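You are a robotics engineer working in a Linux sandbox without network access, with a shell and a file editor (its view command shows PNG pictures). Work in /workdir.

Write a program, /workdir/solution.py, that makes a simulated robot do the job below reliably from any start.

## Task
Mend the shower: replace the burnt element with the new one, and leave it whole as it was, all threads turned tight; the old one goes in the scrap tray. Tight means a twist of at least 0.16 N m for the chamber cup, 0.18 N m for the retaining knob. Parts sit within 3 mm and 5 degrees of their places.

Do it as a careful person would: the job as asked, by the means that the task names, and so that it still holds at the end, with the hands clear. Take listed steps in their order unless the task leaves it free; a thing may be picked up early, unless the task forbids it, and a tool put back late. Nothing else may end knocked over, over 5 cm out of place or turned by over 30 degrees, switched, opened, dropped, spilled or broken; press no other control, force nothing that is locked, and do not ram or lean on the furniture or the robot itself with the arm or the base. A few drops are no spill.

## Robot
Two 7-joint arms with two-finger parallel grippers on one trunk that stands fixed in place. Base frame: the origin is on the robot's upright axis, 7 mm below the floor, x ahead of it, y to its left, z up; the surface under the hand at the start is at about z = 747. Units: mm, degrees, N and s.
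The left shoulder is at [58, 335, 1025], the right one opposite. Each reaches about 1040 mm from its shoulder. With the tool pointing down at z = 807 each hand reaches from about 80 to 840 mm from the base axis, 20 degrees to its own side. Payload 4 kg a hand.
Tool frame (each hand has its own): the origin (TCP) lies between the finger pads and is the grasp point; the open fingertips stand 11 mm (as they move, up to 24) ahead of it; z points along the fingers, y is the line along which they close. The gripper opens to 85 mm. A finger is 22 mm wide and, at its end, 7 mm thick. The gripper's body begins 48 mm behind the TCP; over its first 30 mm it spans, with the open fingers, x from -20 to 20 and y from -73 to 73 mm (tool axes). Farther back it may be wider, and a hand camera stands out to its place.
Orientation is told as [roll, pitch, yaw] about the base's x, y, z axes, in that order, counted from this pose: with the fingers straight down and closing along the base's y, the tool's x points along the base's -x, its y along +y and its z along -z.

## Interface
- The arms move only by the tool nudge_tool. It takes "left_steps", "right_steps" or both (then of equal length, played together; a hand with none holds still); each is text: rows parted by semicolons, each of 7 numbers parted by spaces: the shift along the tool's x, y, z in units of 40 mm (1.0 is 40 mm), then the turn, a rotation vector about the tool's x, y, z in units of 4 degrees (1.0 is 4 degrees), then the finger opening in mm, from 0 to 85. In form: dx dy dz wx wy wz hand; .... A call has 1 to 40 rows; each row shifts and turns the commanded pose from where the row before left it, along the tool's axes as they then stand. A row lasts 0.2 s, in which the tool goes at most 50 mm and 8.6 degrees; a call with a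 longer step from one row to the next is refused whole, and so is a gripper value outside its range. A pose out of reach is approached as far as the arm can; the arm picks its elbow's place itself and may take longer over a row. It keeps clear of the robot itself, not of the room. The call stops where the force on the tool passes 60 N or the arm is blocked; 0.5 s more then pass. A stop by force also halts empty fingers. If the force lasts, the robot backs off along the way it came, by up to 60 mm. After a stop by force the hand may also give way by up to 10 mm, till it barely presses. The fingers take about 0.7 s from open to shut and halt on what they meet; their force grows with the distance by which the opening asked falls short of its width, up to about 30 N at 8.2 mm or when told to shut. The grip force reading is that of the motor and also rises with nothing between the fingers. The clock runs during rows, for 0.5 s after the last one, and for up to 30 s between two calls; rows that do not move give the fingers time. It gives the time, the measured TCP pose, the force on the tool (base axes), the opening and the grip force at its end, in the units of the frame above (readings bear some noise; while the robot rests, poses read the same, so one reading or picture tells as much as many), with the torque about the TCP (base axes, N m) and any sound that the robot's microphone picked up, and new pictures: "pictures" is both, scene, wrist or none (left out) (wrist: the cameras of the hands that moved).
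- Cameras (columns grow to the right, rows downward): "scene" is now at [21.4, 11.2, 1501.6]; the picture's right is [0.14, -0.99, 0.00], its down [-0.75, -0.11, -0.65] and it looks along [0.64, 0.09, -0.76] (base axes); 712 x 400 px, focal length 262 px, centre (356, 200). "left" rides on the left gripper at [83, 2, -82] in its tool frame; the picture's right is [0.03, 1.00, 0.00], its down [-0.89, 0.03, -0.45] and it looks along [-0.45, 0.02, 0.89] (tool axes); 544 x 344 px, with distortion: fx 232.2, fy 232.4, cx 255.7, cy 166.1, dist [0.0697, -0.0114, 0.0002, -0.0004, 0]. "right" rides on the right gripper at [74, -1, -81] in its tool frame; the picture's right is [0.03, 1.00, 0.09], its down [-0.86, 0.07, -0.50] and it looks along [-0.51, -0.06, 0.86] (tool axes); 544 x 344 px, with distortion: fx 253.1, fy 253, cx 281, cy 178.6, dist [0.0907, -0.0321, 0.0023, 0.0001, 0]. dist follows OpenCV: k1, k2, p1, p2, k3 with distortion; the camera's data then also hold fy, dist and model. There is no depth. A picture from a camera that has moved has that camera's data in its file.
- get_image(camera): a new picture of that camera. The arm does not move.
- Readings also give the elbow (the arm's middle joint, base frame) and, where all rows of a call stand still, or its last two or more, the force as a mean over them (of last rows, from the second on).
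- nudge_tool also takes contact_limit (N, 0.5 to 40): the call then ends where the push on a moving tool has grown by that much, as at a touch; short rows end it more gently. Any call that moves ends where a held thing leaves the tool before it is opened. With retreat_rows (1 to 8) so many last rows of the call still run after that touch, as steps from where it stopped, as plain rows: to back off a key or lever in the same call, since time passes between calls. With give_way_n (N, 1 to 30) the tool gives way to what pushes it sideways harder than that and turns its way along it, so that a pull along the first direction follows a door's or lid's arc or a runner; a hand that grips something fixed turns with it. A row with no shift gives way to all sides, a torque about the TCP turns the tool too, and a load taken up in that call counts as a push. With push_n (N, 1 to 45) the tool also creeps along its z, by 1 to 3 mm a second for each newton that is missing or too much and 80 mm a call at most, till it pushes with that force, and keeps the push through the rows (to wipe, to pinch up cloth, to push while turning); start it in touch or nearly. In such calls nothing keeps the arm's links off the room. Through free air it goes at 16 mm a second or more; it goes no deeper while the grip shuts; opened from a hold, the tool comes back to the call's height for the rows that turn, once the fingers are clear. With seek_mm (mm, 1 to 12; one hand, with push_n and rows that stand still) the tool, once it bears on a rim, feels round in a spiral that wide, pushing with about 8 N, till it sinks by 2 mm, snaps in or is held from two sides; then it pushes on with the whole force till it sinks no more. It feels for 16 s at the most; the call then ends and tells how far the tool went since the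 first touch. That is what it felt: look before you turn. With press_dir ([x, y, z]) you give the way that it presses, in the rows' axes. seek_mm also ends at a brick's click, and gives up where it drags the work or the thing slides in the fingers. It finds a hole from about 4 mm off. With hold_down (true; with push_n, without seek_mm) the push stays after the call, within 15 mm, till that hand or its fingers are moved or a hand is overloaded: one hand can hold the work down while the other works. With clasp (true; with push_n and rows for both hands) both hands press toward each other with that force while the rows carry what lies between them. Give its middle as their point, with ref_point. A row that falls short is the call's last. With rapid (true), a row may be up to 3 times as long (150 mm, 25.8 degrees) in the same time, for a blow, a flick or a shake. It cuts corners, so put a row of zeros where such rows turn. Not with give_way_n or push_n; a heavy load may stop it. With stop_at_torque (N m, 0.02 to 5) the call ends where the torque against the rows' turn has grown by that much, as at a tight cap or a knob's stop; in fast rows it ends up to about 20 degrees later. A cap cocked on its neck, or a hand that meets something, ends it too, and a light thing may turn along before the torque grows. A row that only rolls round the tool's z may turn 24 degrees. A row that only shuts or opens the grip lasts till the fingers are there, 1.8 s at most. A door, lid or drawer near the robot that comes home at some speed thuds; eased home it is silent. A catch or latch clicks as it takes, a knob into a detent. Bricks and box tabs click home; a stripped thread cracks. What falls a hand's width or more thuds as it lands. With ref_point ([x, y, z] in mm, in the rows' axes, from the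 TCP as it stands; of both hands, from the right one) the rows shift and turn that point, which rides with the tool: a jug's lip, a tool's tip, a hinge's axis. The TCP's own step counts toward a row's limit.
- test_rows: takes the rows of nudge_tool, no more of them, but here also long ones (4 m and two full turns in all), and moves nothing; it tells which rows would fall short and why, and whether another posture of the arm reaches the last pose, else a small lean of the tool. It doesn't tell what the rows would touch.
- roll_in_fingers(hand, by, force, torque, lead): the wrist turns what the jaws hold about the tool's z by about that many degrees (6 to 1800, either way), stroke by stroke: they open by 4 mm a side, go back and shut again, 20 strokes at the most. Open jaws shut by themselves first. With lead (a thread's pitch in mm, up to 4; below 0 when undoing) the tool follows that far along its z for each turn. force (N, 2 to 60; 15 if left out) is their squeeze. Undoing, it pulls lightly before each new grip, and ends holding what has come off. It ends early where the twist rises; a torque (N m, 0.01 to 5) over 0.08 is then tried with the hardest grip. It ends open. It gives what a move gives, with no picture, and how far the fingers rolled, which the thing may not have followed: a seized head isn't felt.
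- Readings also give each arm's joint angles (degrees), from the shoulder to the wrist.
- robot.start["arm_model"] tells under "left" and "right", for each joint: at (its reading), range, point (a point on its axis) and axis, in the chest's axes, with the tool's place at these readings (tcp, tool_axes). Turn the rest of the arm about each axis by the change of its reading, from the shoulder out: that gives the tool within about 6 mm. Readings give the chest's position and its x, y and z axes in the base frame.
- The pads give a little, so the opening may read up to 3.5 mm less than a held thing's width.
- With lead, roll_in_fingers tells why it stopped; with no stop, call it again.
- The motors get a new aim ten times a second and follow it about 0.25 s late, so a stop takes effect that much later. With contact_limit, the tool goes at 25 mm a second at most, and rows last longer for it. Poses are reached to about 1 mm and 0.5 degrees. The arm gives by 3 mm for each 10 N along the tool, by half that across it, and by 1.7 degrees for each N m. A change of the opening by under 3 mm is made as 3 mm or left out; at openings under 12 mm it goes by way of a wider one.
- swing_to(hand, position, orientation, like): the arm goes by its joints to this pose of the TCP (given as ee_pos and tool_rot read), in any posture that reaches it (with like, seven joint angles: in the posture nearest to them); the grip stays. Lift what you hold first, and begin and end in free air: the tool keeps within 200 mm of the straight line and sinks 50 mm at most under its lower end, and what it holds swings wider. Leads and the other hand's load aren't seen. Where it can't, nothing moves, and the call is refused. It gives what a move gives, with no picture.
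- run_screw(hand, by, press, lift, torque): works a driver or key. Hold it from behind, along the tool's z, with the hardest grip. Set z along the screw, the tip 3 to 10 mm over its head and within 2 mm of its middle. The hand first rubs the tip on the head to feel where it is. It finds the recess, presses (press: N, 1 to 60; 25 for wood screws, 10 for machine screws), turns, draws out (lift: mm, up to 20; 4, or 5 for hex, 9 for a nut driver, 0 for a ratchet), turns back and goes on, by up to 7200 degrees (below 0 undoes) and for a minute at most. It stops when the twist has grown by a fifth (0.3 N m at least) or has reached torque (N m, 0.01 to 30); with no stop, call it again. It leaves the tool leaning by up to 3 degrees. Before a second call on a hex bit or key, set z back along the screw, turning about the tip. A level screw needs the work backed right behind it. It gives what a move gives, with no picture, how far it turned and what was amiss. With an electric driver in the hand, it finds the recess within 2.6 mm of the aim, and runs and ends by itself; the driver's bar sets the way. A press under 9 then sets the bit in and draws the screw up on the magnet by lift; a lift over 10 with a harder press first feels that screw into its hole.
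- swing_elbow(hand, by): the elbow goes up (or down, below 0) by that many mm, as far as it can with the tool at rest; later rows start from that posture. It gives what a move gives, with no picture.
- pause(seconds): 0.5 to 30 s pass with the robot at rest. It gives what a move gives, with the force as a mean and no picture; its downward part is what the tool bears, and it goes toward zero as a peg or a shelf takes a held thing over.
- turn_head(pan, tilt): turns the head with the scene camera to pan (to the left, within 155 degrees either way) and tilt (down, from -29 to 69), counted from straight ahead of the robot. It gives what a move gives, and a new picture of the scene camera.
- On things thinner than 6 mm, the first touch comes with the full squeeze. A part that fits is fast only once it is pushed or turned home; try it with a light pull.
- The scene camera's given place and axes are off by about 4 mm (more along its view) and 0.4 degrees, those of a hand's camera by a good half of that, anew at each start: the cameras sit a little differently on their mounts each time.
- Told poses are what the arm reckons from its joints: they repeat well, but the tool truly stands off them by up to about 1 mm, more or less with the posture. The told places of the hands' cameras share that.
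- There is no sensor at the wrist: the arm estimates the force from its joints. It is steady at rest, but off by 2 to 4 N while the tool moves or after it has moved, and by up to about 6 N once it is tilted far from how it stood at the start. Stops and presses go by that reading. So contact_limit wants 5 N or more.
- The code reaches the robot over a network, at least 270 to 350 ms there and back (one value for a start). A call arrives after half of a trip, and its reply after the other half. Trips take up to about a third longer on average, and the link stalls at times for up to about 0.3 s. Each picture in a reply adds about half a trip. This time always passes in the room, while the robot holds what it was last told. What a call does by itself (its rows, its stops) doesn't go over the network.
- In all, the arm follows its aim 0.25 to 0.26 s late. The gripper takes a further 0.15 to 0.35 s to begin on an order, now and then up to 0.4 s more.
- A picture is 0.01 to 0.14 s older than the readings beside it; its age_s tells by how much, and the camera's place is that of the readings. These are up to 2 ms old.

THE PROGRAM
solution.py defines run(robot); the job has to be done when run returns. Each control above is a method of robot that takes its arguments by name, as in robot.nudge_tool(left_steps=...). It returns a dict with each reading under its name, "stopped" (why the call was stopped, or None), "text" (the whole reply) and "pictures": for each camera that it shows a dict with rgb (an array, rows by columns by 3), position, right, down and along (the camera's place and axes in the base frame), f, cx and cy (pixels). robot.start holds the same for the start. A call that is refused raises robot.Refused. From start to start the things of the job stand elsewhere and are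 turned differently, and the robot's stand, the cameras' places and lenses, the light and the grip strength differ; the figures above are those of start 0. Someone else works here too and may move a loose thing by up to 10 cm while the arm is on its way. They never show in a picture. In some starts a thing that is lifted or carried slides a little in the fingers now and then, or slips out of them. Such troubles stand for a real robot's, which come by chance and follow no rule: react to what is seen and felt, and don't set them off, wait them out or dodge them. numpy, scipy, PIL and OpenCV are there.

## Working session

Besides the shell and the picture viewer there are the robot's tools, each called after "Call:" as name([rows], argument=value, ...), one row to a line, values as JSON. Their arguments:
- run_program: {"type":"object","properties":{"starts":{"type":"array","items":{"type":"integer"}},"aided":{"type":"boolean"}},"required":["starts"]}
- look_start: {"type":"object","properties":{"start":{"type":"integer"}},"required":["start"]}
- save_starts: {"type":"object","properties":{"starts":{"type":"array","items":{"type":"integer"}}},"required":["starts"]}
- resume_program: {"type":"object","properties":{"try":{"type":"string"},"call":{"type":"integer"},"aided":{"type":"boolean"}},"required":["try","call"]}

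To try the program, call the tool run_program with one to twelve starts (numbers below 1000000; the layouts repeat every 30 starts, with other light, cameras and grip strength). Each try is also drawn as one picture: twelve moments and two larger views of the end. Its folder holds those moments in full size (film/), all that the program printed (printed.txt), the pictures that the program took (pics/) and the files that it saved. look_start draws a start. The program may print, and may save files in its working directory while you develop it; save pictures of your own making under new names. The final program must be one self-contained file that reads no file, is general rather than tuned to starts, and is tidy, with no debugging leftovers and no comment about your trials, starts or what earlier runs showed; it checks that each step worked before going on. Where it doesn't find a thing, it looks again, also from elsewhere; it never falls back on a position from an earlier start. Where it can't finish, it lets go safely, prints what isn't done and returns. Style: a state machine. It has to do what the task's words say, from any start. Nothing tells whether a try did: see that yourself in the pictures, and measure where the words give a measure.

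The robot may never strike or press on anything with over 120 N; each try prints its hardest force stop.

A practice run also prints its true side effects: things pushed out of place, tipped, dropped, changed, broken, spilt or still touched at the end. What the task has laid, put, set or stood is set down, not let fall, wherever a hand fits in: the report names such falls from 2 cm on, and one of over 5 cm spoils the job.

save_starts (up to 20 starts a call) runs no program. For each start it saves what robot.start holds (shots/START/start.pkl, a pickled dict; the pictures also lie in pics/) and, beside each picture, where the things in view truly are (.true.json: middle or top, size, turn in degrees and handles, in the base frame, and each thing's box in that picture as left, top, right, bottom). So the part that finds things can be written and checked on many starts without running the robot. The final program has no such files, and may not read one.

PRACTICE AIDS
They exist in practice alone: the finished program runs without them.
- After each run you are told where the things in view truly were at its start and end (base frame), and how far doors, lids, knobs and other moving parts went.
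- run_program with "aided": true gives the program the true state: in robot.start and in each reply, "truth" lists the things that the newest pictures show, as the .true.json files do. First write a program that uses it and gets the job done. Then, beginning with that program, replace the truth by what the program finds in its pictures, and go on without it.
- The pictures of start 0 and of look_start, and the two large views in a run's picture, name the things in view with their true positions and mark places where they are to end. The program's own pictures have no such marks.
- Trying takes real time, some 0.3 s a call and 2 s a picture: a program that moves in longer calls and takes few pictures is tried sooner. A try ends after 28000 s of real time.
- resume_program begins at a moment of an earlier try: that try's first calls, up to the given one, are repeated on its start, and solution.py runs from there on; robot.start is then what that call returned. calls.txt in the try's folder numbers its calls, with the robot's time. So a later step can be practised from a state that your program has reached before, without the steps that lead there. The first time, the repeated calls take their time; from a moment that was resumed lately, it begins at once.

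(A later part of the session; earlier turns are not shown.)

```bash
cd /workdir && cat dev/hooks.py dev/build.py dev/replay.py dev/l dev/sub.py; ls runs | tail -8; ls runs/021* | head -30
```

```text
# ---- dev hooks
import pickle as _pickle, time as _time, builtins as _b
np.set_printoptions(precision=2, suppress=True, linewidth=250)
_S = dict(t=0.0, n=0, truth={}, log=None, notes=[])
_NAMES = {'knob': 'retaining knob', 'plate': 'spray plate', 'cup': 'chamber cup', 'cover': 'retaining knob'}
def dbg(*a):
    if _S['log'] is None: _S['log'] = open('log.txt', 'w')
    _b.print('[%d %.0f]' % (_S['n'], _S['t']), *a, file=_S['log'], flush=True)
def print(*a, **k):
    dbg('PRINT', *a); _b.print(*a, **k)
def truth(name):
    t = _S['truth'].get(_NAMES.get(name, name))
    if not t: return ''
    return 'T:%s yaw %s tilt %s z %s size %s' % (t.get('centre', t.get('top')), t.get('yaw'), t.get('tilt'), t.get('foot_top_z'), t['size'][0])
def truth_in(hand, part):
    t = _S['truth'].get(_NAMES.get(part.name, part.name))
    if not t: return 'T:none'
    mid = part.pose.out(Z * ((part.handle.low + part.handle.high) / 2 if part.name == 'cover' else part.shape.height / 2))
    return 'T: off(tool) %s tilt %s/%.0f' % ((np.array(t['centre']) - mid) @ hand.pose.R, t['tilt'], angle_between(part.pose.axis, Z))
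def dbg_state(name, job):
    dbg('STATE', name)
    if job.robot._f:
        class P(_pickle.Pickler):
            def persistent_id(s, o):
                if o is job.robot: return 'robot'
                if isinstance(o, type) and globals().get(o.__name__) is o: return o.__name__
                if isinstance(o, View): return 'none'
        with open('state_%d.pkl' % _S['n'], 'wb') as f: P(f).dump((name, {k: v for k, v in job.__dict__.items() if k != 'setbacks'}))
def dbg_end(): dbg('END'); _b.print('t=%.0f calls=%d' % (_S['t'], _S['n']))
class DevRobot:
    def __init__(s, robot):
        s._r = robot; s.start = robot.start; s.Refused = robot.Refused
        s._f = None if 'replay' in type(robot).__dict__ else open('rec.pkl', 'wb')
        s._save('start', {}, robot.start)
    def _save(s, name, kw, res):
        if not s._f: return
        r = dict(res); r['text'] = ''; kw = {}
        if not res.get('pictures'): r.pop('truth', None)
        r['pictures'] = {c: {**p, 'rgb': None} for c, p in (res.get('pictures') or {}).items()}
        _pickle.dump((name, kw, r), s._f); s._f.flush()
    def __getattr__(s, name):
        def call(**kw):
            res = getattr(s._r, name)(**kw)
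            _S['n'] += 1; _S['t'] = res.get('time_s', _S['t'])
            s._save(name, kw, res)
            if res.get('pictures') and 'truth' in res: _S['truth'] = {t['name']: t for t in res['truth']}
            h = kw.get('hand') or ('left' if 'left_steps' in kw else 'right' if 'right_steps' in kw else None)
            if h:
                rows = kw.get(h + '_steps', '').split(';')
                opt = {k: v for k, v in kw.items() if not k.endswith('_steps') and k not in ('hand', 'like', 'position', 'orientation')}
                extra = [l[:150] for l in res['text'].split('\n') if not l.startswith(('left_', 'right_', 'time_s', 'chest', 'head', 'stopped')) and 'joints allow' not in l]
                st = res['stopped'] or ''
                st = 'CONTACT' if 'as much as was asked' in st else 'TORQUE' if 'torque grew' in st else st
                dbg('  .', name[:5], h[0], len(rows), opt or '', 'p', res[h + '_ee_pos'], 'r', res[h + '_tool_rot'], 'F', res[h + '_ft_force'], 'Tz', res[h + '_ft_torque'][2], 'w', res[h + '_gripper_width'], res[h + '_finger_force'], 'j', [round(j) for j in res[h + '_joint angles']], st, *extra)
            else: dbg('  .', name, kw)
            return res
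        return call

_RESUME = None
def dbg_resume(job):
    if not _RESUME: return None
    import base64, io
    class U(_pickle.Unpickler):
        def persistent_load(s, n): return job.robot if n == 'robot' else None if n == 'none' else globals()[n]
    name, d = U(io.BytesIO(base64.b64decode(_RESUME))).load()
    for old, new in zip(job.hands, d['hands']): new.__dict__.update({k: v for k, v in old.__dict__.items() if k not in new.__dict__})
    job.__dict__.update(d)
    return getattr(job, name)

def dbg_pull(h):
    if h.load.name != 'burnt element': return
    F = [h.reading('ft_force')[2]]
    for k in range(8):
        if 'pop' in h.heard: break
        h.play([h.aim.shifted(Z * 0.8)]); F.append(h.reading('ft_force')[2])
    dbg('pull', np.array(F), h.heard)
import sys, glob, os
os.chdir('/workdir')
text = ''.join(open(f).read().strip('\n') + '\n\n\n' for f in sorted(glob.glob('src/[0-9]*.py'))).rstrip('\n') + '\n'
if 'final' in sys.argv:
    text = ''.join(l for l in text.splitlines(True) if not l.rstrip().endswith('#dbg'))
else:
    text += open('dev/hooks.py').read()
    for extra in sys.argv[1:]:
        if extra.endswith('.pkl'):
            import base64; text += '_RESUME = %r\n' % base64.b64encode(open(extra, 'rb').read())
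        else: text += open(extra).read()
compile(text, 'solution.py', 'exec')
open('solution.py', 'w').write(text)
print(len(text.splitlines()), 'lines')
# exec this, then: job = replay('runs/xxx', upto=N)  -> runs current src against recorded replies until call N is done
exec(open('/workdir/dev/off.py').read())
def records(d):
    f = open(d + '/rec.pkl', 'rb'); out = []
    while True:
        try: out.append(pickle.load(f))
        except EOFError: break
    fs = iter(sorted((f for f in glob.glob(d + '/pics/*.png') if '/000_' not in f), key=lambda f: int(os.path.basename(f).split('_')[0])))
    for i, (n, k, r) in enumerate(out):
        for c, p in r['pictures'].items(): p['rgb'] = next(fs) if i else d + '/pics/000_%s.png' % c
    return out
def decoded(r):
    r = dict(r); r['pictures'] = {c: {**p, 'rgb': cv2.imread(p['rgb'])[..., ::-1]} for c, p in r['pictures'].items()}; return r
class Stop(BaseException): pass
class Fake:
    replay = True
    class Refused(Exception): pass
    def __init__(s, d, upto):
        s.rec = records(d); s.start = decoded(s.rec[0][2]); s.i = 0; s.upto = min(upto, len(s.rec) - 1)
    def __getattr__(s, name):
        def call(**kw):
            s.i += 1
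            if s.i > s.upto or s.rec[s.i][0] != name: raise Stop('stop at %d' % s.i)
            return decoded(s.rec[s.i][2])
        return call
FITS = []
_fit = fit
def fit(views, shape, pose, *a, **k):
    r = _fit(views, shape, pose, *a, **k); FITS.append((_S['n'], list(views), shape, pose, r)); return r
def replay(d, upto=10**9, log=False):
    _S['n'] = 0; FITS.clear()
    _S['log'] = open('/tmp/replay.log', 'w')
    job = Repair(DevRobot(Fake(d, upto)))
    try: job.run()
    except Stop as e: print(e)
    return job
def show_fits(lo, hi, cols=5, size=360):
    ims = []
    for n, views, shape, pose, r in FITS:
        if lo <= n <= hi:
            for v in views:
                im = np.ascontiguousarray(draw(v, shape.scaled(r.scale), r.pose))
                im = cv2.resize(im, None, fx=size / max(im.shape[:2]), fy=size / max(im.shape[:2]), interpolation=cv2.INTER_AREA)
                cv2.putText(im, '%d sup %.2f' % (n, r.support), (4, 14), 0, 0.5, (0, 255, 255), 1); ims.append(im)
    sheet(ims, cols)
def state(f):
    class U(pickle.Unpickler):
        def persistent_load(s, n): return None if n in ('robot', 'none') else globals()[n]
    return U(open(f, 'rb')).load()
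def states(d): return sorted((int(f.split('_')[-1][:-4]), f) for f in glob.glob(d + '/state_*.pkl'))
def views_of(d):
    """(call, hand, view, truth dict, job state) for hand pictures after the survey"""
    S = [(n, state(f)) for n, f in states(d)]; S = [(n, s[1]) for n, s in S if s[0] != 'look_around']
    r = {}
    for n, (name, k, new) in enumerate(records(d)):
        r = {**r, **new}
        if name != 'get_image' or not S or n <= S[0][0]: continue
        job = [s for m, s in S if m < n][-1]
        side = list(r['pictures'])[0]; h = [h for h in job['hands'] if h.side == side][0]
        v = View(decoded(r)['pictures'][side], h.fix, tool_of(r, side), r[side + '_gripper_width'], h.white)
        yield n, h, v, {t['name']: t for t in r.get('truth', [])}, job
TN = {'retaining knob': 'knob', 'spray plate': 'plate', 'chamber cup': 'cup', 'new element': 'new element', 'burnt element': 'burnt element'}
#!/bin/bash
# dev/l RUN [from to]: log without calls, or with calls in a range
f=$(ls -d /workdir/runs/$1*| tail -1)/log.txt
if [ -z "$2" ]; then grep -v -e '\]   \. ' -e ' track ' -e '\] guess' $f | cut -c1-250; else awk -v a=$2 -v b=$3 '{n=substr($1,2)+0; if(n>=a&&n<=b)print}' $f | cut -c1-250; fi
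def sub(f,a,b):
    s=open(f).read(); assert s.count(a)==1,(f,a,s.count(a)); open(f,'w').write(s.replace(a,b))
021_start18
021_start26
021_start28
021_start3
021_start5
021_start7
021_start8
021_start9
runs/021_start18:
calls.txt
film
film.png
log.txt
pics
printed.txt
rec.pkl
solution.py
state_0.pkl
state_140.pkl
state_156.pkl
state_188.pkl
state_192.pkl
state_212.pkl
state_214.pkl
state_242.pkl
state_263.pkl
state_30.pkl
state_315.pkl
state_360.pkl
state_79.pkl

runs/021_start26:
calls.txt
film
film.png
log.txt
pics
printed.txt
```

```bash
cd /workdir && for d in runs/021*; do echo "== $d"; cat $d/printed.txt | cut -c1-200; done; dev/l 021_start18 | cut -c1-220 | head -150
```

```text
== runs/021_start18
fit_new_element: the right arm fell short of its aim
fit_new_element: the new element does not come off the shower with a light pull
fit_new_element: the right arm fell short of its aim
fit_new_element: the right arm fell short of its aim
fit_new_element: the right arm fell short of its aim
Not done: fit the new element; leave the shower closed and tight
t=901 calls=405
== runs/021_start26
fit_new_element: the right arm fell short of its aim
fit_new_element: the left arm fell short of its aim
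fit_new_element: the new element does not come off the shower with a light pull
fit_new_element: the left arm fell short of its aim
fit_new_element: the left arm fell short of its aim
Not done: fit the new element; leave the shower closed and tight
t=707 calls=322
== runs/021_start28
stand_new_element: the right arm fell short of its aim
stand_new_element: the right arm fell short of its aim
stand_new_element: the right arm fell short of its aim
stand_new_element: the right arm fell short of its aim
stand_new_element: the right arm fell short of its aim
Not done: take the burnt element out and put it in the scrap tray; fit the new element; leave the shower closed and tight
t=118 calls=53
== runs/021_start3
open_shower: the knob slipped out of the fingers
fit_new_element: the right arm fell short of its aim
fit_new_element: the new element does not come off the shower with a light pull
fit_new_element: the right arm fell short of its aim
fit_new_element: the right arm fell short of its aim
fit_new_element: the right arm fell short of its aim
Not done: fit the new element; leave the shower closed and tight
t=704 calls=322
== runs/021_start5
fit_new_element: the right arm fell short of its aim
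fit_new_element: the new element does not come off the shower with a light pull
fit_new_element: the right arm fell short of its aim
fit_new_element: the new element does not come off the shower with a light pull
fit_new_element: the right arm fell short of its aim
Not done: fit the new element; leave the shower closed and tight
t=812 calls=355
== runs/021_start7
fit_new_element: the right arm fell short of its aim
fit_new_element: the right arm fell short of its aim
fit_new_element: the right arm fell short of its aim
fit_new_element: the right arm fell short of its aim
fit_new_element: the right arm fell short of its aim
Not done: fit the new element; leave the shower closed and tight
t=960 calls=423
== runs/021_start8
fit_new_element: the right arm fell short of its aim
fit_new_element: the left arm fell short of its aim
fit_new_element: the left arm fell short of its aim
fit_new_element: the left arm fell short of its aim
fit_new_element: the new element does not come off the shower with a light pull
Not done: fit the new element; leave the shower closed and tight
t=646 calls=301
== runs/021_start9
stand_new_element: the new element is nowhere to be seen
stand_new_element: the new element is nowhere to be seen
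stand_new_element: the new element is nowhere to be seen
stand_new_element: the new element is nowhere to be seen
stand_new_element: the new element is nowhere to be seen
Not done: take the burnt element out and put it in the scrap tray; fit the new element; leave the shower closed and tight
t=426 calls=201
[0 0] STATE look_around
[3 17] tray [740.06 226.08 768.  ] [52.71 62.66] True T:[737.0, 215.0, 765.0] yaw 103.0 tilt None z None size 120.0
[3 17] bench [625.24 -27.07 743.13] 0.0 mat [765.99  -7.04 750.  ] [271.49 348.01] leaflet gap 208 [ 98.77 236.2 ] 
[16 45] touch height-top -1.92
[16 45] survey [617.76 -36.42 901.17] scale 0.968 0.968 D 120.0 [ 1.03 -0.64  0.75] [210.21 204.48 197.79] sup 0.91 T:[618.0, -36.0, 888.0] yaw -82.0 tilt 0 z [875.0, 902.0] size 31.0 T:[618.0, -36.0, 855.0] yaw -82.0 ti
[30 75] touch height-top 3.58
[30 75] survey [617.74 -35.36 901.59] scale 0.970 0.969 D 120.2 [ 2.95  0.66 -3.76] [244.56 223.4  217.04] sup 0.93 T:[618.0, -36.0, 888.0] yaw -82.0 tilt 0 z [875.0, 902.0] size 31.0 T:[618.0, -36.0, 855.0] yaw -82.0 ti
[30 75] tray [732.23 214.35 777.79] [51.98 61.76] True T:[737.0, 215.0, 771.0] yaw 103.0 tilt 0 z [761.0, 782.0] size 128.0
[30 75] bench [617.74 -35.35 759.79] 8 mat [757.35 -16.51 759.79] [267.91 343.67] leaflet gap 207 [ 96.77 233.67] T:[638.0, -33.0, 798.0] yaw -82.0 tilt 0 z [761.0, 836.0] size 144.0
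[30 75] STATE stand_new_element
[37 92]    free fit [ 469.2  -202.65  761.82] [0.01 1.   0.07] sup 0.73
[37 92] measure new element [ 469.18 -202.61  761.63] [0.01 1.   0.09] sup 0.69 [0.55, 0.56] T:[470.0, -203.0, 762.0] yaw 179.0 tilt 86 z [743.0, 781.0] size 28.0
[37 92] turn_up width 44 tool axis [ 0.    0.09 -1.  ] x [ 1.   -0.01  0.  ] goal [0.01 1.   0.  ] [ 13.  38.   0. 111. -10.  30.  -5.]
[41 105] shut new element w-width 0.4 off [ 0.4   0.47 16.09]
[42 105] base new element T: off(tool) [ 0.82  0.81 -0.4 ] tilt 86/85
[44 108] hold new element slid 2.7 sup 0.82 [-2.05  1.68  0.44 -1.57  1.68  0.2 ] T: off(tool) [0.14 0.64 0.41] tilt 91/90
[46 112] set_down new element dz 0.8
[53 124]    free fit [ 597.47 -236.8   773.82] [0.01 1.   0.06] sup 0.71
[53 124] measure new element [ 597.39 -236.77  773.62] [0.02 1.   0.09] sup 0.72 [0.5, 0.51] T:[598.0, -237.0, 774.0] yaw 178.0 tilt 86 z [755.0, 792.0] size 28.0
[53 124] turn_up width 28 tool axis [-0.01 -0.57 -0.82] x [-0.01 -0.82  0.57] goal [0. 0. 1.] [  29.   60.    0.   67.   31.   74. -134.]
[57 135] shut new element w-width -1.2 off [10.22 -0.14 27.03]
[58 135] base new element T: off(tool) [ 1.21 -0.78  0.38] tilt 86/85
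[60 140] hold new element slid 6.6 sup 0.67 [-1.93  0.7   3.91 -3.21  1.65  5.52] T: off(tool) [0.17 0.91 0.57] tilt 1/0
[62 144] set_down new element dz 1.7
[79 176]    free fit [ 597.07 -234.87  782.45] [0.01 0.   1.  ] sup 0.82
[79 176] measure new element [ 597.18 -234.89  782.48] [0. 0. 1.] sup 0.85 [0.36, 0.4] T:[598.0, -236.0, 783.0] yaw 164.0 tilt 0 z [761.0, 805.0] size 28.0
[79 176] STATE open_shower
[83 186] see_shower [-0.17  0.06  0.9 ] sup 1.00 holes 57 T:[638.0, -33.0, 798.0] yaw -82.0 tilt 0 z [761.0, 836.0] size 144.0
[83 186] shows blue [np.float32(0.969337), np.float32(0.8028543)]
[87 201] shut knob w-width -0.2 off [ 0.11  0.17 12.07]
[89 209] unscrew h 0.7 rise 0.0
[96 227] unscrew h 2.2 rise 0.0
[103 245] unscrew h 4.1 rise 0.0
[110 263] unscrew h 5.9 rise 0.0
[117 281] unscrew h 7.8 rise 0.0
[124 299] unscrew h 8.8 rise -0.1
[131 318] unscrew h 9.9 rise 9.5
[132 318] base knob T: off(tool) [-1.29 -0.58  2.34] tilt 0/0
[134 323] came along 3.0 [-0.68  1.98 -6.3 ]
[136 327] hold knob slid 4.4 sup 0.93 [-2.59  0.85  3.46  0.13  0.71  3.59] T: off(tool) [-1.19 -0.13  2.65] tilt 0/0
[138 331] set_down knob dz 2.8
[140 334] STATE open_shower
[144 344] see_shower [ 0.16 -0.06 -0.26] sup 1.00 holes 54 T:[638.0, -33.0, 798.0] yaw -82.0 tilt 0 z [761.0, 836.0] size 144.0
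[144 344] shows blue [np.float32(0.0010841822), np.float32(0.0012881338)]
[148 355] shut plate w-width -2.4 off [ 0.03 -0.07 18.  ]
[149 355] base plate T: off(tool) [-0.55  1.51  0.  ] tilt 0/0
[152 365] hold plate slid 1.1 sup 1.00 [-0.41  0.78 -0.6  -0.42  0.87 -0.6 ] T: off(tool) [-0.01  1.24 -0.4 ] tilt 0/0
[154 369] set_down plate dz -0.2
[156 372] STATE open_shower
[160 380] see_shower [-0.06 -0.11  0.95] sup 1.00 holes 0 T:[638.0, -33.0, 798.0] yaw -82.0 tilt 0 z [761.0, 836.0] size 144.0
[160 380] shows char [np.float32(0.017294131), np.float32(0.066981986)]
[164 396] shut cup w-width -1.0 off [-0.28 -0.02 11.82]
[166 404] unscrew h 3.0 rise 0.0
[173 422] unscrew h 6.3 rise 0.0
[180 441] unscrew h 8.0 rise 9.0
[181 441] base cup T: off(tool) [-0.36 -0.54  1.89] tilt 0/0
[184 449] hold cup slid 2.3 sup 0.78 [0.13 0.77 1.41 1.64 0.81 1.42] T: off(tool) [0.15 0.02 2.29] tilt 0/0
[186 453] set_down cup dz 2.9
[188 456] STATE open_shower
[192 465] see_shower [-0.13 -0.2   0.93] sup 1.00 holes 0 T:[638.0, -33.0, 798.0] yaw -82.0 tilt 0 z [761.0, 836.0] size 144.0
[192 465] shows char [np.float32(0.7976532), np.float32(0.7165311)]
[192 465] STATE scrap_burnt_element
[197 480] see_shower [-0.02  0.05  0.52] sup 1.00 holes 0 T:[638.0, -33.0, 798.0] yaw -82.0 tilt 0 z [761.0, 836.0] size 144.0
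[197 480] shows char [np.float32(0.69626325), np.float32(0.7651243)]
[201 491] shut burnt element w-width -0.8 off [-0.85  0.45 23.51]
[202 491] base burnt element T: off(tool) [ 0.01 -0.01 -1.11] tilt 0/0
[203 492] pull [0.4 0.3] pop
[206 498] tray [736.72 213.92 777.79] [46.76 64.64] True T:[737.0, 215.0, 771.0] yaw 103.0 tilt 0 z [761.0, 782.0] size 128.0
[208 506] hold burnt element slid 1.7 sup 0.74 [-1.14  0.35  1.19  0.57  0.58  1.23] T: off(tool) [ 0.01  0.88 -0.12] tilt 0/0
[210 510] set_down burnt element dz 0.2
[212 514] STATE check_tray
[214 520] tray [736.65 214.34 777.79] [46.77 64.45] True T:[737.0, 215.0, 771.0] yaw 103.0 tilt 0 z [761.0, 782.0] size 128.0
[214 520] STATE fit_new_element
[219 535] see_shower [0.04 0.43 0.73] sup 1.00 holes 0 T:[638.0, -33.0, 798.0] yaw -82.0 tilt 0 z [761.0, 836.0] size 144.0
[219 535] shows char [np.float32(0.16537425), np.float32(0.13212726)]
[224 545]    free fit [ 596.16 -233.42  782.27] [ 0.06 -0.08  0.99] sup 0.83
[224 545] measure new element [ 597.18 -234.83  782.24] [0. 0. 1.] sup 0.84 [0.39, 0.33] T:[598.0, -236.0, 783.0] yaw 164.0 tilt 0 z [761.0, 805.0] size 28.0
[228 556] shut new element w-width -0.5 off [-0.09  0.04 20.66]
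[232 562] shut new element w-width -0.5 off [ 0.43 -0.41 20.96]
[233 562] base new element T: off(tool) [-0.42  0.71 -0.76] tilt 1/0
[235 565] hold new element slid 1.5 sup 0.75 [-1.27  0.36 -0.71 -0.94  0.31 -0.71] T: off(tool) [ 0.17  0.68 -1.56] tilt 1/0
[237 571] offer new element over 1.0 foot off [-0.01 -0.22  0.  ]
[238 574] pushed over -0.8 snap
[240 577] PRINT fit_new_element: the right arm fell short of its aim
[242 580] STATE fit_new_element
[246 588] see_shower [-0.   -0.17  0.75] sup 1.00 holes 0 T:[638.0, -33.0, 798.0] yaw -82.0 tilt 0 z [761.0, 836.0] size 144.0
[246 588] shows char [np.float32(0.0014240523), np.float32(0.00021764131)]
[251 597]    free fit [618.27 -34.99 842.27] [-0.02 -0.03  1.  ] sup 0.78
[251 597] measure new element [617.92 -35.54 842.09] [0. 0. 1.] sup 0.75 [0.35, 0.41] T:[618.0, -36.0, 843.0] yaw -169.0 tilt 0 z [821.0, 865.0] size 28.0
[255 607] shut new element w-width -1.2 off [ 0.28  0.54 20.51]
[256 607] base new element T: off(tool) [-0.14  0.98 -0.91] tilt 0/0
[261 618] PRINT fit_new_element: the new element does not come off the shower with a light pull
[263 621] STATE fit_new_element
[267 627] see_shower [0.07 0.2  0.69] sup 1.00 holes 0 T:[638.0, -33.0, 798.0] yaw -82.0 tilt 0 z [761.0, 836.0] size 144.0
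[267 627] shows char [np.float32(0.00067929324), np.float32(0.0012083799)]
[272 640]    free fit [616.32 -34.36 843.56] [ 0.08 -0.03  1.  ] sup 0.72
[272 640] measure new element [617.71 -34.9  843.35] [0. 0. 1.] sup 0.77 [0.4, 0.49] T:[618.0, -36.0, 844.0] yaw -63.0 tilt 0 z [822.0, 866.0] size 28.0
[276 653] shut new element w-width -0.5 off [ 0.3  -0.21 20.05]
[277 653] base new element T: off(tool) [-0.26  0.89 -0.65] tilt 0/0
[280 658] hold new element slid 17.7 sup 0.72 [-17.48   0.5    2.65  -3.6    0.28   4.85] T: off(tool) [-1.08  0.59 -1.25] tilt 0/0
[282 662] set_down new element dz 0.1
[289 675]    free fit [ 597.29 -235.72  782.1 ] [-0.  0.  1.] sup 0.86
[289 675] measure new element [ 597.26 -235.7   782.04] [0. 0. 1.] sup 0.86 [0.22, 0.45] T:[598.0, -237.0, 783.0] yaw -89.0 tilt 0 z [761.0, 805.0] size 28.0
[293 682]    free fit [ 597.19 -235.76  781.99] [-0.  0.  1.] sup 0.86
[293 682] measure new element [ 597.16 -235.72  782.  ] [0. 0. 1.] sup 0.86 [0.2, 0.4] T:[598.0, -237.0, 783.0] yaw -89.0 tilt 0 z [761.0, 805.0] size 28.0
[297 689]    free fit [ 597.15 -235.59  781.97] [-0.  0.  1.] sup 0.85
[297 689] measure new element [ 597.16 -235.56  781.95] [0. 0. 1.] sup 0.86 [0.33, 0.44] T:[598.0, -237.0, 783.0] yaw -89.0 tilt 0 z [761.0, 805.0] size 28.0
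[301 700] shut new element w-width -0.8 off [-0.35 -0.41 21.34]
[305 706] shut new element w-width -0.8 off [ 0.41 -0.85 20.94]
[306 706] base new element T: off(tool) [ 0.98  0.72 -1.04] tilt 1/0
[308 710] hold new element slid 13.0 sup 0.77 [-2.55 -0.39 -9.36 10.77  0.75 -7.28] T: off(tool) [ 0.18  1.28 -1.54] tilt 1/0
[310 716] offer new element over 0.7 foot off [ 0.15 -0.68  0.  ]
[311 719] pushed over -1.2 snap
[313 722] PRINT fit_new_element: the right arm fell short of its aim
[315 725] STATE fit_new_element
[319 733] see_shower [-0.05 -0.23  1.4 ] sup 1.00 holes 0 T:[638.0, -33.0, 798.0] yaw -82.0 tilt 0 z [761.0, 836.0] size 144.0
[319 733] shows char [np.float32(0.0019125394), np.float32(0.001606138)]
[324 742]    free fit [617.94 -35.21 842.23] [-0.01 -0.04  1.  ] sup 0.83
[324 742] measure new element [617.8  -35.82 841.97] [0. 0. 1.] sup 0.80 [0.39, 0.37] T:[618.0, -36.0, 843.0] yaw -74.0 tilt 0 z [821.0, 865.0] size 28.0
[328 751] shut new element w-width -1.2 off [-0.28  0.35 20.73]
[329 751] base new element T: off(tool) [ 0.09  0.61 -1.03] tilt 0/0
[333 758] hold new element slid 11.9 sup 0.81 [-11.65   0.98   2.35  -2.65   0.71   3.29] T: off(tool) [ 0.81  1.02 -1.43] tilt 0/0
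[335 763] set_down new element dz 0.2
[342 775]    free fit [ 597.4  -233.46  782.53] [ 0.07 -0.09  0.99] sup 0.80
[342 775] measure new element [ 598.56 -235.    782.48] [0. 0. 1.] sup 0.83 [0.28, 0.47] T:[599.0, -236.0, 783.0] yaw -104.0 tilt 0 z [761.0, 805.0] size 28.0
[346 785] shut new element w-width -0.8 off [-0.97  0.61 20.92]
[350 792] shut new element w-width -0.8 off [-0.36 -0.83 21.12]
[351 792] base new element T: off(tool) [-0.35  0.23 -0.52] tilt 1/0
[353 795] hold new element slid 6.7 sup 0.73 [ 0.05  0.28 -5.13  4.52  0.7  -4.88] T: off(tool) [-0.85  1.03 -1.62] tilt 1/0
[355 801] offer new element over 1.0 foot off [0.82 0.02 0.  ]
[356 804] pushed over -0.3 snap
[358 807] PRINT fit_new_element: the right arm fell short of its aim
[360 810] STATE fit_new_element
[364 818] see_shower [-0.08  0.04  0.83] sup 1.00 holes 0 T:[638.0, -33.0, 798.0] yaw -82.0 tilt 0 z [761.0, 836.0] size 144.0
[364 818] shows char [np.float32(0.0012832197), np.float32(0.0006675825)]
[369 829]    free fit [618.31 -35.48 842.78] [-0.03 -0.03  1.  ] sup 0.77
[369 829] measure new element [617.91 -35.91 842.5 ] [0. 0. 1.] sup 0.76 [0.36, 0.34] T:[618.0, -36.0, 843.0] yaw -86.0 tilt 0 z [821.0, 865.0] size 28.0
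[373 839] shut new element w-width -0.8 off [-0.19  0.33 20.2 ]
[374 839] base new element T: off(tool) [ 0.04  0.45 -0.5 ] tilt 0/0
[377 845] hold new element slid 17.5 sup 0.78 [-17.14   1.21   3.19  -3.13   0.63   5.48] T: off(tool) [-0.15  0.7  -0.1 ] tilt 0/0
[379 849] set_down new element dz 1.2
[386 862]    free fit [ 597.92 -235.14  782.89] [-0.01  0.    1.  ] sup 0.89
[386 862] measure new element [ 597.85 -235.19  782.8 ] [0. 0. 1.] sup 0.87 [0.32, 0.32] T:[598.0, -236.0, 783.0] yaw -100.0 tilt 0 z [761.0, 805.0] size 28.0
[390 872] shut new element w-width -0.8 off [-0.31 -0.45 20.6 ]
[394 879] shut new element w-width -0.8 off [ 0.56 -0.47 20.5 ]
[395 879] base new element T: off(tool) [ 0.46  0.35 -0.19] tilt 1/0
[397 882] hold new element slid 11.5 sup 0.79 [-3.04 -0.82 -7.81  9.85  0.33 -5.83] T: off(tool) [0.22 0.72 0.21] tilt 1/0
[399 888] offer new element over 1.6 foot off [ 0.07 -0.24  0.  ]
[400 890] pushed over 0.1 snap
[402 894] PRINT fit_new_element: the right arm fell short of its aim
```

```bash
cd /workdir && dev/l 021_start18 233 243; echo; dev/l 021_start28 30 55; cat dev/off.py
```

```text
[233 562]   . get_image {'camera': 'right'}
[233 562] base new element T: off(tool) [-0.42  0.71 -0.76] tilt 1/0
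[234 565]   . nudge r 11  p [617.2, -35.7, 887.4] r [-0.1, -0.1, -151.9] F [-1.6, 0.7, 1.4] Tz 0.18 w 26.9 36.7 j [25, 52, -7, 55, 6, 74, -3] 
[234 565]    track [-0.05 -0.29 -1.04] [0.09 0.05 0.23]
[235 565]   . get_image {'camera': 'right'}
[235 565] hold new element slid 1.5 sup 0.75 [-1.27  0.36 -0.71 -0.94  0.31 -0.71] T: off(tool) [ 0.17  0.68 -1.56] tilt 1/0
[236 567]   . nudge r 1  p [617.2, -35.9, 887.6] r [0.0, -0.1, -152.0] F [-1.3, 0.2, 1.6] Tz 0.16 w 26.9 36.3 j [25, 52, -7, 55, 6, 74, -3] 
[236 567]    track [-0.05 -0.49 -0.84] [0.   0.   0.13]
[237 571]   . nudge r 16 {'contact_limit': 6.0} p [617.3, -35.6, 864.1] r [0.0, -0.2, -152.0] F [-1.7, 2.8, 3.1] Tz 0.09 w 26.9 36.9 j [25, 53, -7, 57, 6, 71, -3] CONTACT
[237 571] offer new element over 1.0 foot off [-0.01 -0.22  0.  ]
[238 574]   . nudge r 8 {'push_n': 20, 'press_dir': [0.0017453283658984441, -7.950210599369846e-17, 0.9999984769132841]} p [617.8, -35.3, 862.3] r [0.0, 0.4, -152.0] F [-5.7, -1.6, 19.2] Tz -0.01 w 26.9 37.5 j [25, 53, -7, 58, 6, 69, -3]  heard: snap
[238 574] pushed over -0.8 snap
[239 575]   . nudge r 1  p [617.7, -35.3, 862.3] r [0.0, 0.5, -152.0] F [-0.7, 1.9, 1.6] Tz 0.02 w 47.2 0.1 j [25, 53, -7, 58, 6, 69, -3] 
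[240 577]   . nudge r 3  p [617.5, -35.5, 884.0] r [0.2, -0.1, -152.1] F [-0.3, 1.8, -0.7] Tz 0.02 w 47.2 0.0 j [25, 52, -7, 55, 6, 73, -3] 
[240 577] PRINT fit_new_element: the right arm fell short of its aim
[241 578]   . nudge r 1  p [617.5, -35.6, 884.0] r [0.2, -0.1, -152.1] F [-0.4, 1.9, -0.5] Tz 0.02 w 67.2 0.1 j [25, 52, -7, 55, 6, 73, -3] 
[242 580]   . nudge r 3  p [616.9, -35.5, 919.0] r [0.2, -0.1, -152.1] F [-1.1, 0.9, 0.3] Tz -0.08 w 67.2 0.0 j [25, 50, -7, 52, 6, 78, -3] 
[242 580]    track [-0.6  0.   0. ] [0. 0. 0.]
[242 580] STATE fit_new_element
[243 584]   . nudge r 15  p [617.5, -35.7, 951.6] r [-0.1, 0.2, -72.2] F [-0.2, 0.9, 0.1] Tz -0.1 w 67.2 0.1 j [20, 51, -23, 47, 18, 84, 72] 
[243 584]    track [-0.09 -0.47  0.01] [ 0.16  0.16 -0.06]

[30 76]   . nudge r 1  p [594.7, -139.7, 935.2] r [-0.1, -0.1, -40.0] F [1.3, -0.4, -0.7] Tz -0.06 w 85.2 0.1 j [-7, 54, -63, 68, 46, 83, 91] 
[30 76] touch height-top -0.95
[30 76] survey [ 595.59 -139.6   894.57] scale 1.035 1.035 D 128.3 [-1.   0.5  1. ] [194.62 183.26 165.93] sup 0.93 T:[596.0, -140.0, 880.0] yaw -82.0 tilt 0 z [865.0, 894.0] size 33.0 T:[596.0, -140.0, 845.0] yaw -82.0 tilt 0 z [824.0, 865.0] size 1
[30 76] tray [729.9   95.54 761.21] [52.51 61.77] True T:[733.0, 95.0, 754.0] yaw 120.0 tilt 0 z [743.0, 765.0] size 123.0
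[30 76] bench [ 595.59 -139.61  743.21] 6 mat [ 762.72 -125.31  743.21] [269.65 346.41] leaflet gap 239 [222.43  94.58] T:[617.0, -137.0, 784.0] yaw -82.0 tilt 0 z [743.0, 824.0] size 155.0
[30 76] STATE stand_new_element
[31 77]   . nudge r 1  p [594.7, -139.8, 935.2] r [-0.1, -0.1, -40.0] F [1.3, -0.4, -0.6] Tz -0.06 w 85.2 0.1 j [-7, 54, -63, 68, 46, 83, 91] 
[32 85]   . nudge r 34  p [446.1, -373.0, 942.7] r [0.1, -0.1, 173.6] F [-0.4, -0.5, 0.5] Tz -0.01 w 85.2 0.0 j [-33, 21, -35, 105, 14, 58, -14] 
[32 85]    track [-0.28  0.08 -0.51] [-0.09  0.11 -0.01]
[33 85]   . get_image {'camera': 'right'}
[33 85] guess [  44.09 -523.31  748.59] [0.91 0.37 0.16] sup 0.60 score 0.15
[33 85] guess [  42.41 -514.68  750.51] [0.98 0.16 0.12] sup 0.45 score 0.11
[33 85] guess [  44.61 -523.89  749.89] [0.91 0.39 0.13] sup 0.50 score 0.10
[33 85] guess [  81.56 -510.4   732.33] [0.06 0.07 1.  ] sup 0.61 score 0.10
[34 90]   . nudge r 21  p [180.6, -472.9, 861.3] r [0.2, 0.2, 122.3] F [0.6, 0.0, 0.3] Tz 0.08 w 85.2 0.1 j [-100, 10, -55, 145, 16, 30, -26]  right hand out of reach, approached as far as the arm can: row 13 (row 13: joint 4 at its end (1 is at the 
[34 90] PRINT stand_new_element: the right arm fell short of its aim
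[35 91]   . nudge r 1  p [180.6, -472.9, 861.4] r [0.3, 0.2, 122.4] F [0.6, 0.0, 0.4] Tz 0.08 w 85.2 0.1 j [-100, 10, -55, 145, 16, 31, -26] 
[36 92]   . nudge r 3  p [180.9, -472.9, 896.0] r [0.3, 0.2, 122.3] F [0.6, -0.4, 0.0] Tz -0.01 w 85.2 0.1 j [-112, -2, -59, 141, -2, 40, -3] 
[36 92]    track [ 0.3  0.  -0.3] [-0.05  0.08 -0.  ]
[36 92] STATE stand_new_element
[37 93]   . nudge r 1  p [181.0, -472.7, 895.9] r [0.3, 0.1, 122.4] F [0.8, -0.1, 0.1] Tz -0.03 w 85.2 0.0 j [-112, -2, -59, 141, -2, 40, -3] 
[38 96]   . nudge r 12  p [134.8, -490.2, 868.8] r [0.0, -0.3, 105.4] F [1.3, 0.7, 0.6] Tz -0.04 w 85.2 0.0 j [-137, 22, -88, 145, 35, 40, -54]  right hand out of reach, approached as far as the arm can: row 6 (row 6: joint 4 at its end (1 is at the 
[38 96] PRINT stand_new_element: the right arm fell short of its aim
[39 97]   . nudge r 1  p [134.8, -490.2, 868.8] r [0.0, -0.3, 105.4] F [1.2, 0.6, 0.6] Tz -0.05 w 85.2 0.1 j [-137, 22, -88, 145, 35, 40, -54] 
[40 99]   . nudge r 3  p [135.3, -490.3, 903.6] r [0.0, -0.2, 105.4] F [-0.5, -0.5, -1.1] Tz -0.05 w 85.2 0.2 j [-151, 23, -105, 141, 30, 50, -50] 
[40 99]    track [ 0.5 -0.1 -0.2] [-0.1  -0.03 -0.  ]
[40 99] STATE stand_new_element
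[41 100]   . nudge r 1  p [135.2, -490.1, 903.5] r [0.0, -0.3, 105.4] F [-0.5, -0.5, -1.0] Tz -0.05 w 85.2 0.0 j [-151, 23, -105, 141, 30, 50, -50] 
[42 101]   . nudge r 6  p [101.0, -503.3, 865.9] r [0.0, -0.5, 93.0] F [1.8, 0.2, 1.2] Tz 0.07 w 85.2 0.1 j [-146, 25, -88, 145, 39, 42, -60]  right hand out of reach, approached as far as the arm can: row 4 (row 4: joint 4 at its end (1 is at the sh
[42 101] PRINT stand_new_element: the right arm fell short of its aim
[43 102]   . nudge r 1  p [101.1, -503.4, 866.0] r [0.0, -0.4, 93.0] F [1.8, 0.2, 1.2] Tz 0.07 w 85.2 0.1 j [-146, 25, -88, 145, 39, 42, -60] 
[44 104]   . nudge r 3  p [100.8, -504.4, 901.2] r [0.0, -0.3, 93.0] F [0.0, -0.7, -1.2] Tz -0.02 w 85.2 0.0 j [-159, 26, -104, 141, 33, 51, -55] 
[44 104]    track [-0.2 -1.1  0.3] [-0.2  -0.01  0.  ]
[44 104] STATE stand_new_element
[45 105]   . nudge r 1  p [100.9, -504.3, 901.0] r [0.0, -0.4, 93.0] F [0.1, -0.6, -1.2] Tz -0.02 w 85.2 0.0 j [-159, 26, -104, 140, 33, 51, -55] 
[46 106]   . nudge r 5  p [81.1, -511.6, 860.3] r [0.0, -0.6, 85.7] F [0.8, 1.8, 2.1] Tz -0.02 w 85.2 0.1 j [-149, 29, -87, 145, 44, 44, -67]  right hand out of reach, approached as far as the arm can: row 3 (row 3: joint 4 at its end (1 is at the sh
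[46 106] PRINT stand_new_element: the right arm fell short of its aim
[47 107]   . nudge r 1  p [81.0, -511.7, 860.4] r [0.0, -0.5, 85.7] F [0.8, 1.9, 2.0] Tz -0.02 w 85.2 0.3 j [-149, 29, -87, 145, 44, 44, -67] 
[48 109]   . nudge r 3  p [81.4, -511.2, 895.6] r [0.0, -0.4, 85.7] F [1.1, -0.4, -1.6] Tz 0.01 w 85.2 0.0 j [-161, 29, -102, 141, 37, 52, -61] 
[48 109]    track [0.3 0.4 0.3] [-0.2   0.01  0.  ]
[48 109] STATE stand_new_element
[49 110]   . nudge r 1  p [81.4, -511.1, 895.4] r [0.0, -0.5, 85.7] F [1.1, -0.5, -1.6] Tz 0.01 w 85.2 0.2 j [-161, 29, -101, 141, 37, 52, -61] 
[50 111]   . nudge r 5  p [73.2, -514.2, 858.6] r [-0.1, -0.6, 83.0] F [1.0, -0.7, 1.7] Tz 0.01 w 85.2 0.1 j [-151, 30, -87, 145, 46, 44, -69]  right hand out of reach, approached as far as the arm can: row 3 (row 3: joint 4 at its end (1 is at the s
[50 111] PRINT stand_new_element: the right arm fell short of its aim
[51 112]   . nudge r 1  p [73.3, -514.1, 858.5] r [-0.1, -0.4, 83.0] F [-0.1, -0.9, 1.3] Tz 0.0 w 85.2 0.0 j [-151, 30, -87, 145, 46, 44, -70] 
[52 114]   . nudge r 3  p [73.1, -514.2, 893.5] r [-0.1, -0.4, 82.9] F [-0.6, -0.3, -0.2] Tz -0.14 w 85.2 0.1 j [-162, 30, -101, 141, 38, 53, -63] 
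[52 114]    track [-0.1  0.  -0.1] [-0.2   0.02 -0.1 ]
[53 118]   . nudge r 19  p [421.7, -420.4, 1027.7] r [0.4, -0.1, 165.6] F [-0.5, 0.4, 1.0] Tz 0.02 w 85.2 0.0 j [-67, 30, -81, 97, 31, 80, -33] 
[53 118]    track [ 1.33 -0.53 -2.  ] [-0.36  0.2  -0.36]
[53 118] PRINT Not done: take the burnt element out and put it in the scrap tray; fit the new element; leave the shower closed and tight
[53 118] END
import pickle, glob, time, sys, os
os.chdir('/workdir')
for f in sorted(glob.glob('src/[0-9]*.py')):
    exec(compile(open(f).read(), f, 'exec'))
exec(open('dev/hooks.py').read()); _S['log'] = open(os.devnull, 'w')
np.set_printoptions(precision=2, suppress=True, linewidth=200)
def tool_of(st, h):
    return Pose(st[h + '_ee_pos'], Rotation.from_euler('xyz', st[h + '_tool_rot'], degrees=True).as_matrix() @ TOOL_DOWN)
def load(f, fix=None, white=None):
    P = pickle.load(open(f, 'rb')); st = P['state']
    T = {t['name']: t for t in (P['truth'] or [])}
    if 'dist' not in P: v = View(P); v.T = T; return v
    h = min(('left', 'right'), key=lambda h: length(P['position'] - st[h + '_ee_pos']))
    v = View(P, fix, tool_of(st, h), st[h + '_gripper_width'], white); v.T = T
    return v
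def draw(view, shape, pose, k=3, pad=25):
    L = outline(view, shape, pose)
    im = cv2.resize(np.clip(view.rgb, 0, 255).astype(np.uint8)[..., ::-1], None, fx=k, fy=k, interpolation=cv2.INTER_CUBIC)
    for u in L.pixels: cv2.circle(im, tuple(((u + .5) * k - .5).round().astype(int)), 1, (0, 0, 255), -1)
    if len(L.pixels) == 0: return im
    lo = np.maximum((L.pixels.min(0) - pad) * k, 0).astype(int); hi = ((L.pixels.max(0) + pad) * k).astype(int)
    return im[lo[1]:hi[1], lo[0]:hi[0]]
def sheet(ims, cols, out='pics/m.png', size=None):
    if size: ims = [cv2.resize(i, None, fx=size / max(i.shape[:2]), fy=size / max(i.shape[:2]), interpolation=cv2.INTER_AREA) for i in ims]
    H = max(i.shape[0] for i in ims); W = max(i.shape[1] for i in ims)
    M = np.zeros(((len(ims) + cols - 1) // cols * H, cols * W, 3), np.uint8)
    for i, im in enumerate(ims): M[i // cols * H:i // cols * H + im.shape[0], i % cols * W:i % cols * W + im.shape[1]] = im
    cv2.imwrite(out, M)
```

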